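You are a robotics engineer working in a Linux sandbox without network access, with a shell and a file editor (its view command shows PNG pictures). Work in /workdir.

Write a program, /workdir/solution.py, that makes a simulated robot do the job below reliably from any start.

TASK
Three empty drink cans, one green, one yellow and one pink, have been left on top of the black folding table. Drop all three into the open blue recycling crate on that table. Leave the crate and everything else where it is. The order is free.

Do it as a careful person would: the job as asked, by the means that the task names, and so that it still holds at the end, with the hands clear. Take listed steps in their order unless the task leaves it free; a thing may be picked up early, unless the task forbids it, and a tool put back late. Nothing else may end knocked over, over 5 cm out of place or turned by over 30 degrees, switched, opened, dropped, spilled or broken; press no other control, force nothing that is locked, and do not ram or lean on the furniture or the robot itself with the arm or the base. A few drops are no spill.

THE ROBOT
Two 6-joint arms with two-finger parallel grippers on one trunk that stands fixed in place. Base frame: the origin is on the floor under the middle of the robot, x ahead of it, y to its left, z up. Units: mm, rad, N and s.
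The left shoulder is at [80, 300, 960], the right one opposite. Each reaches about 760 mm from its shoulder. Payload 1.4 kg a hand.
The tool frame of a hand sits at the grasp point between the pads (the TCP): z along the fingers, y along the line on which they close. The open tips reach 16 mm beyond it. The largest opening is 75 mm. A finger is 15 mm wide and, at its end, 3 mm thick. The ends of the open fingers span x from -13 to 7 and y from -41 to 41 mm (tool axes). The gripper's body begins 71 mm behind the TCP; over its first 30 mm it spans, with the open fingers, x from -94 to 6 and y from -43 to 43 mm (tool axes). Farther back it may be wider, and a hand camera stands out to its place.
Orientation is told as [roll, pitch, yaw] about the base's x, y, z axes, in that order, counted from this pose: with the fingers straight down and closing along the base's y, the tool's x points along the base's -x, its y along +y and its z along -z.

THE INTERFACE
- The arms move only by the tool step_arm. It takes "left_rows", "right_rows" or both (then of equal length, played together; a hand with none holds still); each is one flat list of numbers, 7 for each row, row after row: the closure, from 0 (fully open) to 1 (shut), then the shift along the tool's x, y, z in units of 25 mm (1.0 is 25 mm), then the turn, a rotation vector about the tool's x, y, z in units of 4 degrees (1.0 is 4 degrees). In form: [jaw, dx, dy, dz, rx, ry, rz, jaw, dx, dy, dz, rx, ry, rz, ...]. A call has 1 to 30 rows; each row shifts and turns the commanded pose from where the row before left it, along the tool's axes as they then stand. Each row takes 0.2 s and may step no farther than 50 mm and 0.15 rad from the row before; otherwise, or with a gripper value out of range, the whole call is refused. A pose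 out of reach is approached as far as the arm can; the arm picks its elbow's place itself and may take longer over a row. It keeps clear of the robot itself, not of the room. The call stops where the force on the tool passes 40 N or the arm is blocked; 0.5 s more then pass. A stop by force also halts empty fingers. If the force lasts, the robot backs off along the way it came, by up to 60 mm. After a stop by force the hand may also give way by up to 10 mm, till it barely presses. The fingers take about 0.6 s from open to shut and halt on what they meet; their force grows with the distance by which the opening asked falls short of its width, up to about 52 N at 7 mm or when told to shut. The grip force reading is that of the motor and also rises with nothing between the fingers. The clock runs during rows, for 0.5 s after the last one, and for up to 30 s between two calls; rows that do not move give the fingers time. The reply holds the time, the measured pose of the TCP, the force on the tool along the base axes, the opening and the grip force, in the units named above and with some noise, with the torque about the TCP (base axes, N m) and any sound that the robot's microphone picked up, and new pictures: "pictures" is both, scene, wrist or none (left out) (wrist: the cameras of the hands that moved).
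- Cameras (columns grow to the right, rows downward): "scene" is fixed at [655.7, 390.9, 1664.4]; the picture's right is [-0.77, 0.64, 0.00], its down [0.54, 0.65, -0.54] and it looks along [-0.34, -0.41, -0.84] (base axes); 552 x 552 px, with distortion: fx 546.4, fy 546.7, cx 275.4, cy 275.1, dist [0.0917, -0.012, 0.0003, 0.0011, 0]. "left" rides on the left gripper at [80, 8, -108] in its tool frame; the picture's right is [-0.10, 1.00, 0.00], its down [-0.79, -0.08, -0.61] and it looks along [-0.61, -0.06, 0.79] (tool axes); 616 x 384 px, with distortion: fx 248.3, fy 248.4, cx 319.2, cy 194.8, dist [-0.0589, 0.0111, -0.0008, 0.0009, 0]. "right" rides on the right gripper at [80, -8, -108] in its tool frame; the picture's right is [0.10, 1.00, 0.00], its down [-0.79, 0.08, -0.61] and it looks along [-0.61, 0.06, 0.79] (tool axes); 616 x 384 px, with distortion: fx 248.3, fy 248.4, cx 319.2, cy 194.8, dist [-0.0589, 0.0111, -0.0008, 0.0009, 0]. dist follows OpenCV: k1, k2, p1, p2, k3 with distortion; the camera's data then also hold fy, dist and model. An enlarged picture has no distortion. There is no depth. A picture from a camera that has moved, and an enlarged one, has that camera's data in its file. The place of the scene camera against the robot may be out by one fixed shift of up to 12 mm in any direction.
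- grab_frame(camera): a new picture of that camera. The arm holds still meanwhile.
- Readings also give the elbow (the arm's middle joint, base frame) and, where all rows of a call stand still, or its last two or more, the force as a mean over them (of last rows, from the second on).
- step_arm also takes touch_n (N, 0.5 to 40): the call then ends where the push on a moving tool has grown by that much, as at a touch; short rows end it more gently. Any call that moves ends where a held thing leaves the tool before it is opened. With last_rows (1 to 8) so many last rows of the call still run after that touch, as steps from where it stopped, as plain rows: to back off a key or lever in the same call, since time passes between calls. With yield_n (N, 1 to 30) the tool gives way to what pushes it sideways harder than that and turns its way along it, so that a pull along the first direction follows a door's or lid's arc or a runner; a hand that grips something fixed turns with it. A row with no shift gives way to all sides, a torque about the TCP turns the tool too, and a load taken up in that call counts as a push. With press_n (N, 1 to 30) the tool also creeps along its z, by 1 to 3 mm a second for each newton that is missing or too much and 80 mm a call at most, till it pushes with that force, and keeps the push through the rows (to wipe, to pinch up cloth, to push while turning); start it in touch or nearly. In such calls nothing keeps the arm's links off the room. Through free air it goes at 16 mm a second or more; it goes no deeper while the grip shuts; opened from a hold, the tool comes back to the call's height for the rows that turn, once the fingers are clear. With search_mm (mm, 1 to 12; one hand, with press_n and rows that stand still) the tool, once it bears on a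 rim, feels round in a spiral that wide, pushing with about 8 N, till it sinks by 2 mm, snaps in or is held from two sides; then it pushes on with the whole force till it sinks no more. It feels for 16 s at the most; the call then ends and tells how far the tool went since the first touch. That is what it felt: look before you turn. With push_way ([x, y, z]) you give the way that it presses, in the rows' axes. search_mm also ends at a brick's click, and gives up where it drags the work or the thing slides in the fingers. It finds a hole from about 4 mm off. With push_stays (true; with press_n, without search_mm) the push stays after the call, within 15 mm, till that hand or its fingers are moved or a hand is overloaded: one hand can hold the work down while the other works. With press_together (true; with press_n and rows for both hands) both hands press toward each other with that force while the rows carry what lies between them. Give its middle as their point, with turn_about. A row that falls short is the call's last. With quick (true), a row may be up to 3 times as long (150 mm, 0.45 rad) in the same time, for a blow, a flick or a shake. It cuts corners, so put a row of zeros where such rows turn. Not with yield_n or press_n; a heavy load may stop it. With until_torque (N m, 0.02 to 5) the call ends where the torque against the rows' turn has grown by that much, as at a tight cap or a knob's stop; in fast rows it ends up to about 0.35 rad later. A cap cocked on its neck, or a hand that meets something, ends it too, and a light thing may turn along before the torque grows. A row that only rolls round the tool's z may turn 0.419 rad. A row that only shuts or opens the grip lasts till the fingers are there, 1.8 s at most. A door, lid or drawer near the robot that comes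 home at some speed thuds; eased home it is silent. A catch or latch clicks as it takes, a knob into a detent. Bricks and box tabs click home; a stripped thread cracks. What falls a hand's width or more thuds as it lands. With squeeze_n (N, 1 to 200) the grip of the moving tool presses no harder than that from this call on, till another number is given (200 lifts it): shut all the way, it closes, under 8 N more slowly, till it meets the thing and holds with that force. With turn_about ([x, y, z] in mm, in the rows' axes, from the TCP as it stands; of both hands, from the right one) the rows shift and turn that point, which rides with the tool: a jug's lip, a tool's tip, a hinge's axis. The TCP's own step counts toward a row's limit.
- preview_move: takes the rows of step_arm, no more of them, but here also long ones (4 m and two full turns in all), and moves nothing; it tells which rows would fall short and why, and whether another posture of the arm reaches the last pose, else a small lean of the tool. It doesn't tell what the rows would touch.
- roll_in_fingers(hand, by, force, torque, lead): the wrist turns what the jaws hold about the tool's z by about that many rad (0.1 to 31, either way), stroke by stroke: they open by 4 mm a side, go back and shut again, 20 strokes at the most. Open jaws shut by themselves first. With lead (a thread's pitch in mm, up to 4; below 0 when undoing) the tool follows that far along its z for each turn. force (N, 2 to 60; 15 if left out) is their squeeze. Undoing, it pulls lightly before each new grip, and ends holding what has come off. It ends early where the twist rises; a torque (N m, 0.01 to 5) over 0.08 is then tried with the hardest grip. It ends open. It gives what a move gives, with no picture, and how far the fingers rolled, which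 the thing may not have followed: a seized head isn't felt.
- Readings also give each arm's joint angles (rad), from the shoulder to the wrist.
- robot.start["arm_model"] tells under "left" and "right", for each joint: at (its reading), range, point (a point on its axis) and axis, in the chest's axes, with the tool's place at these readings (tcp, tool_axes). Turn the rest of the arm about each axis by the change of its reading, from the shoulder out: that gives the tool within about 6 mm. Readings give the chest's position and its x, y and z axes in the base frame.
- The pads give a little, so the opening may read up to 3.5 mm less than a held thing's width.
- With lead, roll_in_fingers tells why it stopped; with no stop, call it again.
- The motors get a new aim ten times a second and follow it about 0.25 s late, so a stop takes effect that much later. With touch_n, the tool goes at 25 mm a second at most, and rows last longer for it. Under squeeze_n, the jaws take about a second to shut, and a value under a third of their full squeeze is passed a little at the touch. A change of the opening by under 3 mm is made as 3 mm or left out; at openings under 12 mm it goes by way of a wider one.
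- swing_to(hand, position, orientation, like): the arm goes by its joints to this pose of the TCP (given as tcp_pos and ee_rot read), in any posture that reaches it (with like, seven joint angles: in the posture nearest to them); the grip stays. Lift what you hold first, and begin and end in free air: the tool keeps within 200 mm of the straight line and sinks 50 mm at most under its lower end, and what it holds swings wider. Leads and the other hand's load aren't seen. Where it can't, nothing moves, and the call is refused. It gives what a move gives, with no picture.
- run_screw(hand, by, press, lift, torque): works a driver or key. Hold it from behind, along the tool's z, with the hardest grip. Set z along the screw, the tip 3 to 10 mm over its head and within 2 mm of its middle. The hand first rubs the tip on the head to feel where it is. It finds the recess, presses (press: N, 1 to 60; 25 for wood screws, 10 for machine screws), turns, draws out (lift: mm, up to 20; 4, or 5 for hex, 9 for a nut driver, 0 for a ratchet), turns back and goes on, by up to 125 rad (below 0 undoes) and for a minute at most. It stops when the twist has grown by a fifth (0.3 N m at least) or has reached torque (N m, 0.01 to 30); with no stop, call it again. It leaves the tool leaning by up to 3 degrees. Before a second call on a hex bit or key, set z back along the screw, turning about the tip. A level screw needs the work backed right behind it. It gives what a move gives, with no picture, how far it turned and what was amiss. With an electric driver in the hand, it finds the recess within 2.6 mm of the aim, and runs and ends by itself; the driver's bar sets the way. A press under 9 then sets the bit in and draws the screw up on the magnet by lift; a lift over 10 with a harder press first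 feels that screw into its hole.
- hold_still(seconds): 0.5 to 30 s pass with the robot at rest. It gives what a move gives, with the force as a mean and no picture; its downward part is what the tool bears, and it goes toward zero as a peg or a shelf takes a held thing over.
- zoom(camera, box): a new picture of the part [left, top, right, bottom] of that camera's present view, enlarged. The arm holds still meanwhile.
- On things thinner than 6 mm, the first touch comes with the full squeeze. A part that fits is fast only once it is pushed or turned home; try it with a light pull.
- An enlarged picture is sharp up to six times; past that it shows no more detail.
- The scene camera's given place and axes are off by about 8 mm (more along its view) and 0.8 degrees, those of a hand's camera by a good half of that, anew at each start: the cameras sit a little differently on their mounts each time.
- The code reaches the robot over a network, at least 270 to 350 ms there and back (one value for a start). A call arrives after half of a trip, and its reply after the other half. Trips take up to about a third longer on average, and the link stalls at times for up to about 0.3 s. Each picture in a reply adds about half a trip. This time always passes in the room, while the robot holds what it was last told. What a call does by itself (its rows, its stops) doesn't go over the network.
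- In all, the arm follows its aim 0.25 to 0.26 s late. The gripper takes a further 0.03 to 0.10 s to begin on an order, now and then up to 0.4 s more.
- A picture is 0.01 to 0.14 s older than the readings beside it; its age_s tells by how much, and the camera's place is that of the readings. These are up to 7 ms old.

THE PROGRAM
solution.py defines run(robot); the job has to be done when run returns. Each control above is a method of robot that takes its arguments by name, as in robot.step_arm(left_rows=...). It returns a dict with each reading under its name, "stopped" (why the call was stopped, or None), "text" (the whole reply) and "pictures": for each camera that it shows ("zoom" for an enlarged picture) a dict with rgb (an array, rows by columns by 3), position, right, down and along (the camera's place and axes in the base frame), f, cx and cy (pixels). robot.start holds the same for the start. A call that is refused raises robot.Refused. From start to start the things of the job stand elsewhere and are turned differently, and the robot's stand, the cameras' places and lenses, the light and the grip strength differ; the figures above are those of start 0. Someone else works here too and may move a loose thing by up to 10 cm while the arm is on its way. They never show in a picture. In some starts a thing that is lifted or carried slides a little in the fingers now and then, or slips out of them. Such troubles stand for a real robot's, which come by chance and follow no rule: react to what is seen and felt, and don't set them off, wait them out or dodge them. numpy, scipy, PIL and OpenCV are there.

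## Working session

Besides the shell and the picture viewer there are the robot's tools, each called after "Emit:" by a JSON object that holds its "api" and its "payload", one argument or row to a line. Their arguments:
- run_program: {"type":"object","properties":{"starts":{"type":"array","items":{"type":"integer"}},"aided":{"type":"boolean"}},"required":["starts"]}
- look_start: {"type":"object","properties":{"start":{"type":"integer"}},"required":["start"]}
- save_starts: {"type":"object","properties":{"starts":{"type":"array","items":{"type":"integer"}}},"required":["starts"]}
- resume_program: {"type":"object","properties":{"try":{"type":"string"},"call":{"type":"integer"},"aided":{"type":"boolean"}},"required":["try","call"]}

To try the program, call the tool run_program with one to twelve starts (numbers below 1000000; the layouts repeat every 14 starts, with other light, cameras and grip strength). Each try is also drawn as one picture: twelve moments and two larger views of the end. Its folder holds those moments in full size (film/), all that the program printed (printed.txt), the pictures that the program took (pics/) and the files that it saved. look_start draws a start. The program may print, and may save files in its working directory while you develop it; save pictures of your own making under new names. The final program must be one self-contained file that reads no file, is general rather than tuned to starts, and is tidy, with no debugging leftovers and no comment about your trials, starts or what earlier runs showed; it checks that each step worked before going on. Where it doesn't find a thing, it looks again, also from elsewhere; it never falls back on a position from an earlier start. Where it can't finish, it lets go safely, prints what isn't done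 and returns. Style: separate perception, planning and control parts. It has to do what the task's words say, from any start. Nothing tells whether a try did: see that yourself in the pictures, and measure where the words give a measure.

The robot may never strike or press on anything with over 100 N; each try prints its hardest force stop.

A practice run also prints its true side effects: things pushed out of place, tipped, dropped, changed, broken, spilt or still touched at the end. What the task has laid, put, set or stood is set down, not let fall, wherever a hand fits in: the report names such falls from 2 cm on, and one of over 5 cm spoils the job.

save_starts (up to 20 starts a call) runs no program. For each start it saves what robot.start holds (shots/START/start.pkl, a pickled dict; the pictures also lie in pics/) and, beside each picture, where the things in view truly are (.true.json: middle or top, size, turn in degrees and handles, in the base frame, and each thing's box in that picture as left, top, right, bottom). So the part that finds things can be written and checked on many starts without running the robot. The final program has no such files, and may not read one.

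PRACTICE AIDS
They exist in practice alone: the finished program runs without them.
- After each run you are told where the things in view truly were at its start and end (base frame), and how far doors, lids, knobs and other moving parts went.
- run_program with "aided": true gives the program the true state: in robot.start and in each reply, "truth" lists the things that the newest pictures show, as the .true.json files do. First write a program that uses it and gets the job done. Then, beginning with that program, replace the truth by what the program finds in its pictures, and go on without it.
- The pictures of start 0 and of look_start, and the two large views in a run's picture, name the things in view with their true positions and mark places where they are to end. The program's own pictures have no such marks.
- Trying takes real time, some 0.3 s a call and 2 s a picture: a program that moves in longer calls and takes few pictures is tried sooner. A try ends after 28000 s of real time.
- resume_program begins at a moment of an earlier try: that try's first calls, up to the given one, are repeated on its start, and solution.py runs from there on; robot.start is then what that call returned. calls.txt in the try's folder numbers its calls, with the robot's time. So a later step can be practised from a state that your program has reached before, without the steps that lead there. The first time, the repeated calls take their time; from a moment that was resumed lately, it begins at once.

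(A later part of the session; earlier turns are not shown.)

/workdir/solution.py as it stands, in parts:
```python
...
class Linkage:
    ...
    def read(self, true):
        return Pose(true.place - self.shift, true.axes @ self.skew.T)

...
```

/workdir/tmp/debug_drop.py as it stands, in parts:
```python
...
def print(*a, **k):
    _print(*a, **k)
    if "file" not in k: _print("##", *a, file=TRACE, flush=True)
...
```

Emit:
{"api": "run_program", "payload": {
  "starts": [1024,1025,1026,1027,1028,1029,1030,1031,1032,1033,1034,1035]
}}

```text
start 1024: the program ran to its end; ended at 148 s after 92 calls; force stops 0; side effects: none; picture: runs/027_start1024/film.png
truly, at the start (base frame, mm): empty can middle [359.0, -332.0, 805.0], turned -154.0 degrees; recycling crate top [510.0, 6.0, 744.0], turned 174.0 degrees; empty can middle [527.0, -255.0, 805.0], turned -121.0 degrees; empty can middle [377.0, 206.0, 801.0], turned -76.0 degrees; tray middle [441.0, -370.0, 750.0], turned -90.0 degrees; bunch of bananas middle [520.0, 430.0, 773.0], turned -90.0 degrees; recycling crate middle [510.0, 6.0, 790.0], turned 174.0 degrees; jar middle [681.0, -350.0, 800.0], turned -90.0 degrees
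truly, at the end (base frame, mm): empty can middle [439.0, -43.0, 805.0], turned -99.0 degrees; recycling crate top [510.0, 6.0, 744.0], turned 174.0 degrees; empty can middle [566.0, -57.0, 805.0], turned -111.0 degrees; empty can middle [448.0, 66.0, 805.0], turned -116.0 degrees; tray middle [441.0, -370.0, 750.0], turned -90.0 degrees; bunch of bananas middle [520.0, 430.0, 773.0], turned -90.0 degrees
truly, parts that move: kitchen trash can lid turns from 0 (shut) to 94 (open) degrees: -0 at the start, -0 to -0 on the way, -0 at the end
All three cans are in the crate.

start 1025: the program ran to its end; ended at 151 s after 90 calls; force stops 0; side effects: none; picture: runs/027_start1025/film.png
truly, at the start (base frame, mm): empty can middle [399.0, -209.0, 805.0], turned -82.0 degrees; recycling crate top [480.0, 71.0, 744.0], turned 84.0 degrees; empty can middle [564.0, -190.0, 805.0], turned 35.0 degrees; empty can middle [460.0, 281.0, 801.0], turned 148.0 degrees; recycling crate middle [480.0, 71.0, 790.0], turned 84.0 degrees; tray middle [480.0, -270.0, 750.0], turned -90.0 degrees
truly, at the end (base frame, mm): empty can middle [410.0, 17.0, 805.0], turned -54.0 degrees; empty can middle [523.0, 0.0, 805.0], turned 47.0 degrees; empty can middle [425.0, 139.0, 805.0], turned 106.0 degrees; tray middle [480.0, -270.0, 750.0], turned -90.0 degrees; recycling crate middle [480.0, 71.0, 790.0], turned 84.0 degrees
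truly, parts that move: kitchen trash can lid turns from 0 (shut) to 94 (open) degrees: -0 at the start, -0 to -0 on the way, -0 at the end
All three cans are in the crate.

start 1026: the program ran to its end; ended at 140 s after 87 calls; force stops 0; side effects: none; picture: runs/027_start1026/film.png
truly, at the start (base frame, mm): empty can middle [413.0, -225.0, 805.0], turned 41.0 degrees; recycling crate top [523.0, 77.0, 744.0], turned -178.0 degrees; empty can middle [481.0, -332.0, 805.0], turned -56.0 degrees; empty can middle [337.0, 209.0, 801.0], turned 93.0 degrees; bunch of bananas middle [470.0, 480.0, 773.0], turned -90.0 degrees; tray middle [481.0, -320.0, 750.0], turned -90.0 degrees; recycling crate middle [523.0, 77.0, 790.0], turned -178.0 degrees
truly, at the end (base frame, mm): empty can middle [478.0, 29.0, 805.0], turned 72.0 degrees; recycling crate top [523.0, 77.0, 744.0], turned -178.0 degrees; empty can middle [591.0, 35.0, 805.0], turned -11.0 degrees; empty can middle [460.0, 128.0, 805.0], turned 87.0 degrees; tray middle [481.0, -320.0, 750.0], turned -90.0 degrees; bunch of bananas middle [470.0, 480.0, 773.0], turned -90.0 degrees; recycling crate middle [523.0, 77.0, 790.0], turned -178.0 degrees
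truly, parts that move: kitchen trash can lid turns from 0 (shut) to 94 (open) degrees: -0 at the start, -0 to -0 on the way, -0 at the end
All three cans are in the crate.

start 1027: the program ran to its end; ended at 167 s after 103 calls; force stops 0; side effects: none; picture: runs/027_start1027/film.png
truly, at the start (base frame, mm): empty can middle [490.0, -320.0, 805.0], turned 133.0 degrees; recycling crate top [571.0, -41.0, 744.0], turned -82.0 degrees; empty can middle [631.0, -293.0, 805.0], turned 131.0 degrees; empty can middle [437.0, 156.0, 801.0], turned -176.0 degrees; bunch of bananas middle [520.0, 430.0, 773.0], turned -90.0 degrees
truly, at the end (base frame, mm): empty can middle [517.0, -112.0, 805.0], turned -180.0 degrees; recycling crate top [571.0, -41.0, 744.0], turned -82.0 degrees; empty can middle [652.0, -80.0, 805.0], turned 178.0 degrees; empty can middle [503.0, 4.0, 805.0], turned 162.0 degrees; bunch of bananas middle [520.0, 430.0, 773.0], turned -90.0 degrees
truly, parts that move: kitchen trash can lid turns from 0 (shut) to 94 (open) degrees: -0 at the start, -0 to -0 on the way, -0 at the end
All three cans are in the crate.

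start 1028: the program ran to its end; ended at 153 s after 91 calls; force stops 0; side effects: none; picture: runs/027_start1028/film.png
truly, at the start (base frame, mm): empty can middle [501.0, -269.0, 805.0], turned 54.0 degrees; recycling crate top [478.0, 21.0, 744.0], turned 168.0 degrees; empty can middle [609.0, -247.0, 805.0], turned 38.0 degrees; empty can middle [449.0, 262.0, 801.0], turned 138.0 degrees; bunch of bananas middle [470.0, 480.0, 773.0], turned -90.0 degrees; recycling crate middle [478.0, 21.0, 790.0], turned 168.0 degrees; tray middle [523.0, -320.0, 750.0], turned -90.0 degrees
truly, at the end (base frame, mm): empty can middle [519.0, -33.0, 805.0], turned 86.0 degrees; recycling crate top [478.0, 21.0, 744.0], turned 168.0 degrees; empty can middle [406.0, -24.0, 805.0], turned 67.0 degrees; empty can middle [426.0, 89.0, 805.0], turned 87.0 degrees; bunch of bananas middle [470.0, 480.0, 773.0], turned -90.0 degrees; tray middle [523.0, -320.0, 750.0], turned -90.0 degrees; recycling crate middle [478.0, 21.0, 790.0], turned 168.0 degrees
All three cans are in the crate.

start 1029: the program ran to its end; ended at 154 s after 96 calls; force stops 0; side effects: none; picture: runs/027_start1029/film.png
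truly, at the start (base frame, mm): empty can middle [428.0, -271.0, 805.0], turned 93.0 degrees; recycling crate top [507.0, 64.0, 744.0], turned -2.0 degrees; empty can middle [573.0, -187.0, 805.0], turned 34.0 degrees; empty can middle [315.0, 235.0, 801.0], turned 133.0 degrees; recycling crate middle [507.0, 64.0, 790.0], turned -2.0 degrees; tray middle [512.0, -320.0, 750.0], turned -90.0 degrees
truly, at the end (base frame, mm): empty can middle [455.0, 17.0, 805.0], turned 133.0 degrees; recycling crate top [507.0, 64.0, 744.0], turned -2.0 degrees; empty can middle [559.0, 9.0, 805.0], turned 56.0 degrees; empty can middle [447.0, 122.0, 805.0], turned 99.0 degrees; tray middle [512.0, -320.0, 750.0], turned -90.0 degrees; bunch of bananas middle [470.0, 480.0, 773.0], turned -90.0 degrees; recycling crate middle [507.0, 64.0, 790.0], turned -2.0 degrees
truly, parts that move: kitchen trash can lid turns from 0 (shut) to 94 (open) degrees: -0 at the start, -0 to -0 on the way, -0 at the end
All three cans are in the crate.

start 1030: the program ran to its end; ended at 168 s after 97 calls; force stops 0; side effects: none; picture: runs/027_start1030/film.png
truly, at the start (base frame, mm): empty can middle [462.0, -371.0, 805.0], turned 81.0 degrees; recycling crate top [571.0, -26.0, 744.0], turned 100.0 degrees; empty can middle [558.0, -276.0, 805.0], turned 171.0 degrees; empty can middle [367.0, 107.0, 801.0], turned -40.0 degrees; bunch of bananas middle [470.0, 430.0, 773.0], turned -90.0 degrees; tray middle [473.0, -370.0, 750.0], turned -90.0 degrees
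truly, at the end (base frame, mm): empty can middle [534.0, -79.0, 805.0], turned 42.0 degrees; empty can middle [650.0, -57.0, 805.0], turned -155.0 degrees; empty can middle [506.0, 24.0, 805.0], turned -39.0 degrees; tray middle [473.0, -370.0, 750.0], turned -90.0 degrees; bunch of bananas middle [470.0, 430.0, 773.0], turned -90.0 degrees
All three cans are in the crate.

start 1031: the program ran to its end; ended at 162 s after 95 calls; force stops 0; side effects: none; picture: runs/027_start1031/film.png
truly, at the start (base frame, mm): empty can middle [392.0, -226.0, 805.0], turned 17.0 degrees; recycling crate top [444.0, 22.0, 744.0], turned 157.0 degrees; empty can middle [515.0, -267.0, 805.0], turned 94.0 degrees; empty can middle [413.0, 266.0, 801.0], turned -138.0 degrees; recycling crate middle [444.0, 22.0, 790.0], turned 157.0 degrees; tray middle [430.0, -357.0, 750.0], turned -90.0 degrees
truly, at the end (base frame, mm): empty can middle [473.0, -47.0, 805.0], turned 40.0 degrees; recycling crate top [444.0, 22.0, 744.0], turned 157.0 degrees; empty can middle [371.0, -12.0, 805.0], turned 131.0 degrees; empty can middle [417.0, 92.0, 805.0], turned 159.0 degrees; tray middle [430.0, -357.0, 750.0], turned -90.0 degrees; bunch of bananas middle [470.0, 480.0, 773.0], turned -90.0 degrees; recycling crate middle [444.0, 22.0, 790.0], turned 157.0 degrees
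truly, parts that move: kitchen trash can lid turns from 0 (shut) to 94 (open) degrees: -0 at the start, -0 to -0 on the way, -0 at the end
All three cans are in the crate.

start 1032: the program ran to its end; ended at 163 s after 96 calls; force stops 0; side effects: none; picture: runs/027_start1032/film.png
truly, at the start (base frame, mm): empty can middle [458.0, -229.0, 805.0], turned -52.0 degrees; recycling crate top [560.0, 27.0, 744.0], turned -177.0 degrees; empty can middle [586.0, -226.0, 805.0], turned 67.0 degrees; empty can middle [520.0, 224.0, 801.0], turned 16.0 degrees; recycling crate middle [560.0, 27.0, 790.0], turned -177.0 degrees; tray middle [530.0, -335.0, 750.0], turned -90.0 degrees
truly, at the end (base frame, mm): empty can middle [498.0, -33.0, 805.0], turned -3.0 degrees; recycling crate top [560.0, 27.0, 744.0], turned -177.0 degrees; empty can middle [600.0, -26.0, 805.0], turned 87.0 degrees; empty can middle [499.0, 77.0, 805.0], turned -20.0 degrees; tray middle [530.0, -335.0, 750.0], turned -90.0 degrees
truly, parts that move: kitchen trash can lid turns from 0 (shut) to 94 (open) degrees: -0 at the start, -0 to -0 on the way, -0 at the end
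All three cans are in the crate.

start 1033: the program ran to its end; ended at 147 s after 88 calls; force stops 0; side effects: none; picture: runs/027_start1033/film.png
truly, at the start (base frame, mm): empty can middle [435.0, -291.0, 805.0], turned -144.0 degrees; recycling crate top [509.0, -51.0, 744.0], turned 88.0 degrees; empty can middle [547.0, -303.0, 805.0], turned 113.0 degrees; empty can middle [523.0, 197.0, 801.0], turned -1.0 degrees; tray middle [480.0, -421.0, 750.0], turned -90.0 degrees; bunch of bananas middle [520.0, 430.0, 773.0], turned -90.0 degrees; recycling crate middle [509.0, -51.0, 790.0], turned 88.0 degrees
truly, at the end (base frame, mm): empty can middle [448.0, -108.0, 805.0], turned -97.0 degrees; recycling crate top [509.0, -51.0, 744.0], turned 88.0 degrees; empty can middle [571.0, -110.0, 805.0], turned 144.0 degrees; empty can middle [463.0, 10.0, 805.0], turned -25.0 degrees; tray middle [480.0, -421.0, 750.0], turned -90.0 degrees; bunch of bananas middle [520.0, 430.0, 773.0], turned -90.0 degrees
All three cans are in the crate.

start 1034: the program ran to its end; ended at 151 s after 93 calls; force stops 0; side effects: none; picture: runs/027_start1034/film.png
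truly, at the start (base frame, mm): empty can middle [439.0, -383.0, 805.0], turned -112.0 degrees; recycling crate top [416.0, -6.0, 744.0], turned 173.0 degrees; empty can middle [473.0, -260.0, 805.0], turned 156.0 degrees; empty can middle [448.0, 185.0, 801.0], turned -83.0 degrees; tray middle [430.0, -367.0, 750.0], turned -90.0 degrees; bunch of bananas middle [470.0, 480.0, 773.0], turned -90.0 degrees; recycling crate middle [416.0, -6.0, 790.0], turned 173.0 degrees; jar middle [670.0, -347.0, 800.0], turned -90.0 degrees
truly, at the end (base frame, mm): empty can middle [470.0, -75.0, 805.0], turned -58.0 degrees; empty can middle [349.0, -56.0, 805.0], turned -168.0 degrees; empty can middle [365.0, 65.0, 805.0], turned -122.0 degrees; tray middle [430.0, -367.0, 750.0], turned -90.0 degrees; bunch of bananas middle [470.0, 480.0, 773.0], turned -90.0 degrees; recycling crate middle [416.0, -6.0, 790.0], turned 173.0 degrees
All three cans are in the crate.

start 1035: the program ran to its end; ended at 142 s after 85 calls; force stops 0; side effects: none; picture: runs/027_start1035/film.png
truly, at the start (base frame, mm): empty can middle [452.0, -275.0, 805.0], turned 70.0 degrees; recycling crate top [533.0, 19.0, 744.0], turned -164.0 degrees; empty can middle [558.0, -273.0, 805.0], turned 140.0 degrees; empty can middle [535.0, 252.0, 801.0], turned 161.0 degrees; bunch of bananas middle [570.0, 430.0, 773.0], turned -90.0 degrees; tray middle [530.0, -331.0, 750.0], turned -90.0 degrees; recycling crate middle [533.0, 19.0, 790.0], turned -164.0 degrees
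truly, at the end (base frame, mm): empty can middle [490.0, -51.0, 805.0], turned 138.0 degrees; recycling crate top [533.0, 19.0, 744.0], turned -164.0 degrees; empty can middle [467.0, 56.0, 805.0], turned 167.0 degrees; empty can middle [580.0, 90.0, 805.0], turned 150.0 degrees; tray middle [530.0, -331.0, 750.0], turned -90.0 degrees
truly, parts that move: kitchen trash can lid turns from 0 (shut) to 94 (open) degrees: -0 at the start, -0 to -0 on the way, -0 at the end
All three cans are in the crate.
```

```bash
cd /workdir && python - <<'EOF'
from PIL import Image, ImageDraw
import glob
ds=sorted(glob.glob('runs/027_start*'))
S=Image.new('RGB',(4*330,3*330))
for i,d in enumerate(ds):
    im=Image.open(sorted(glob.glob(d+'/pics/*_scene.png'))[-1]).convert('RGB').resize((330,330))
    ImageDraw.Draw(im).text((4,4),d[-4:],fill=(255,255,0)); S.paste(im,((i%4)*330,(i//4)*330))
S.save('tmp/o.png')
EOF
for d in runs/025_* runs/026_* runs/027_*; do cmp -s solution.py $d/solution.py || echo "differs $d"; done; cat runs/02[567]_*/printed.txt | sort | uniq -c; grep -n "^import\|^from" solution.py; grep -n -i "open(\|truth\|debug\|start [0-9]\|trial" solution.py; ls
```

```text
     36 All three cans are in the crate.
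11:import copy
12:import itertools
13:from dataclasses import dataclass, field
15:import cv2
16:import numpy as np
17:from scipy.spatial.transform import Rotation
build.sh
pics
runs
shots
solution.py
src
src_old
start0
tmp
```

View /workdir/tmp/o.png

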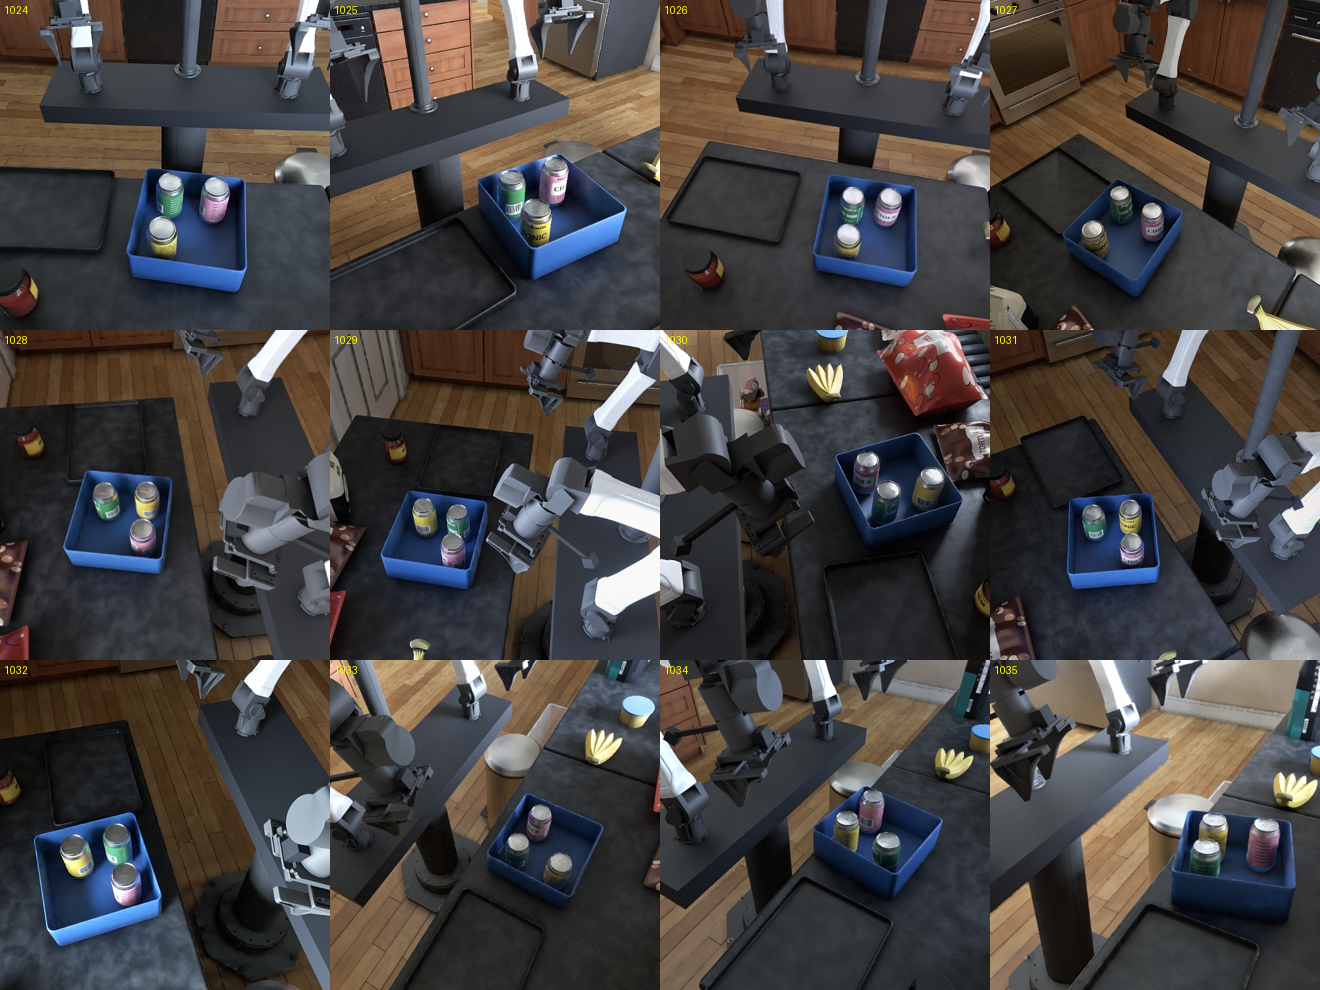

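```bash
cd /workdir && python3 -c "import ast;ast.parse(open('solution.py').read());print('parses')" && wc -l solution.py && md5sum solution.py && find runs/025* runs/026* runs/027* -name 'solution.py' 2>/dev/null | xargs -r md5sum | awk '{print $1}' | sort | uniq -c; grep -nE "open\(|pickle|imwrite|imread|truth|np\.load|np\.save" solution.py || echo "no file access or truth use"
```

```text
parses
1213 solution.py
3e043743fb0704759e2dd3bf979b4a6e  solution.py
     36 3e043743fb0704759e2dd3bf979b4a6e
no file access or truth use
```

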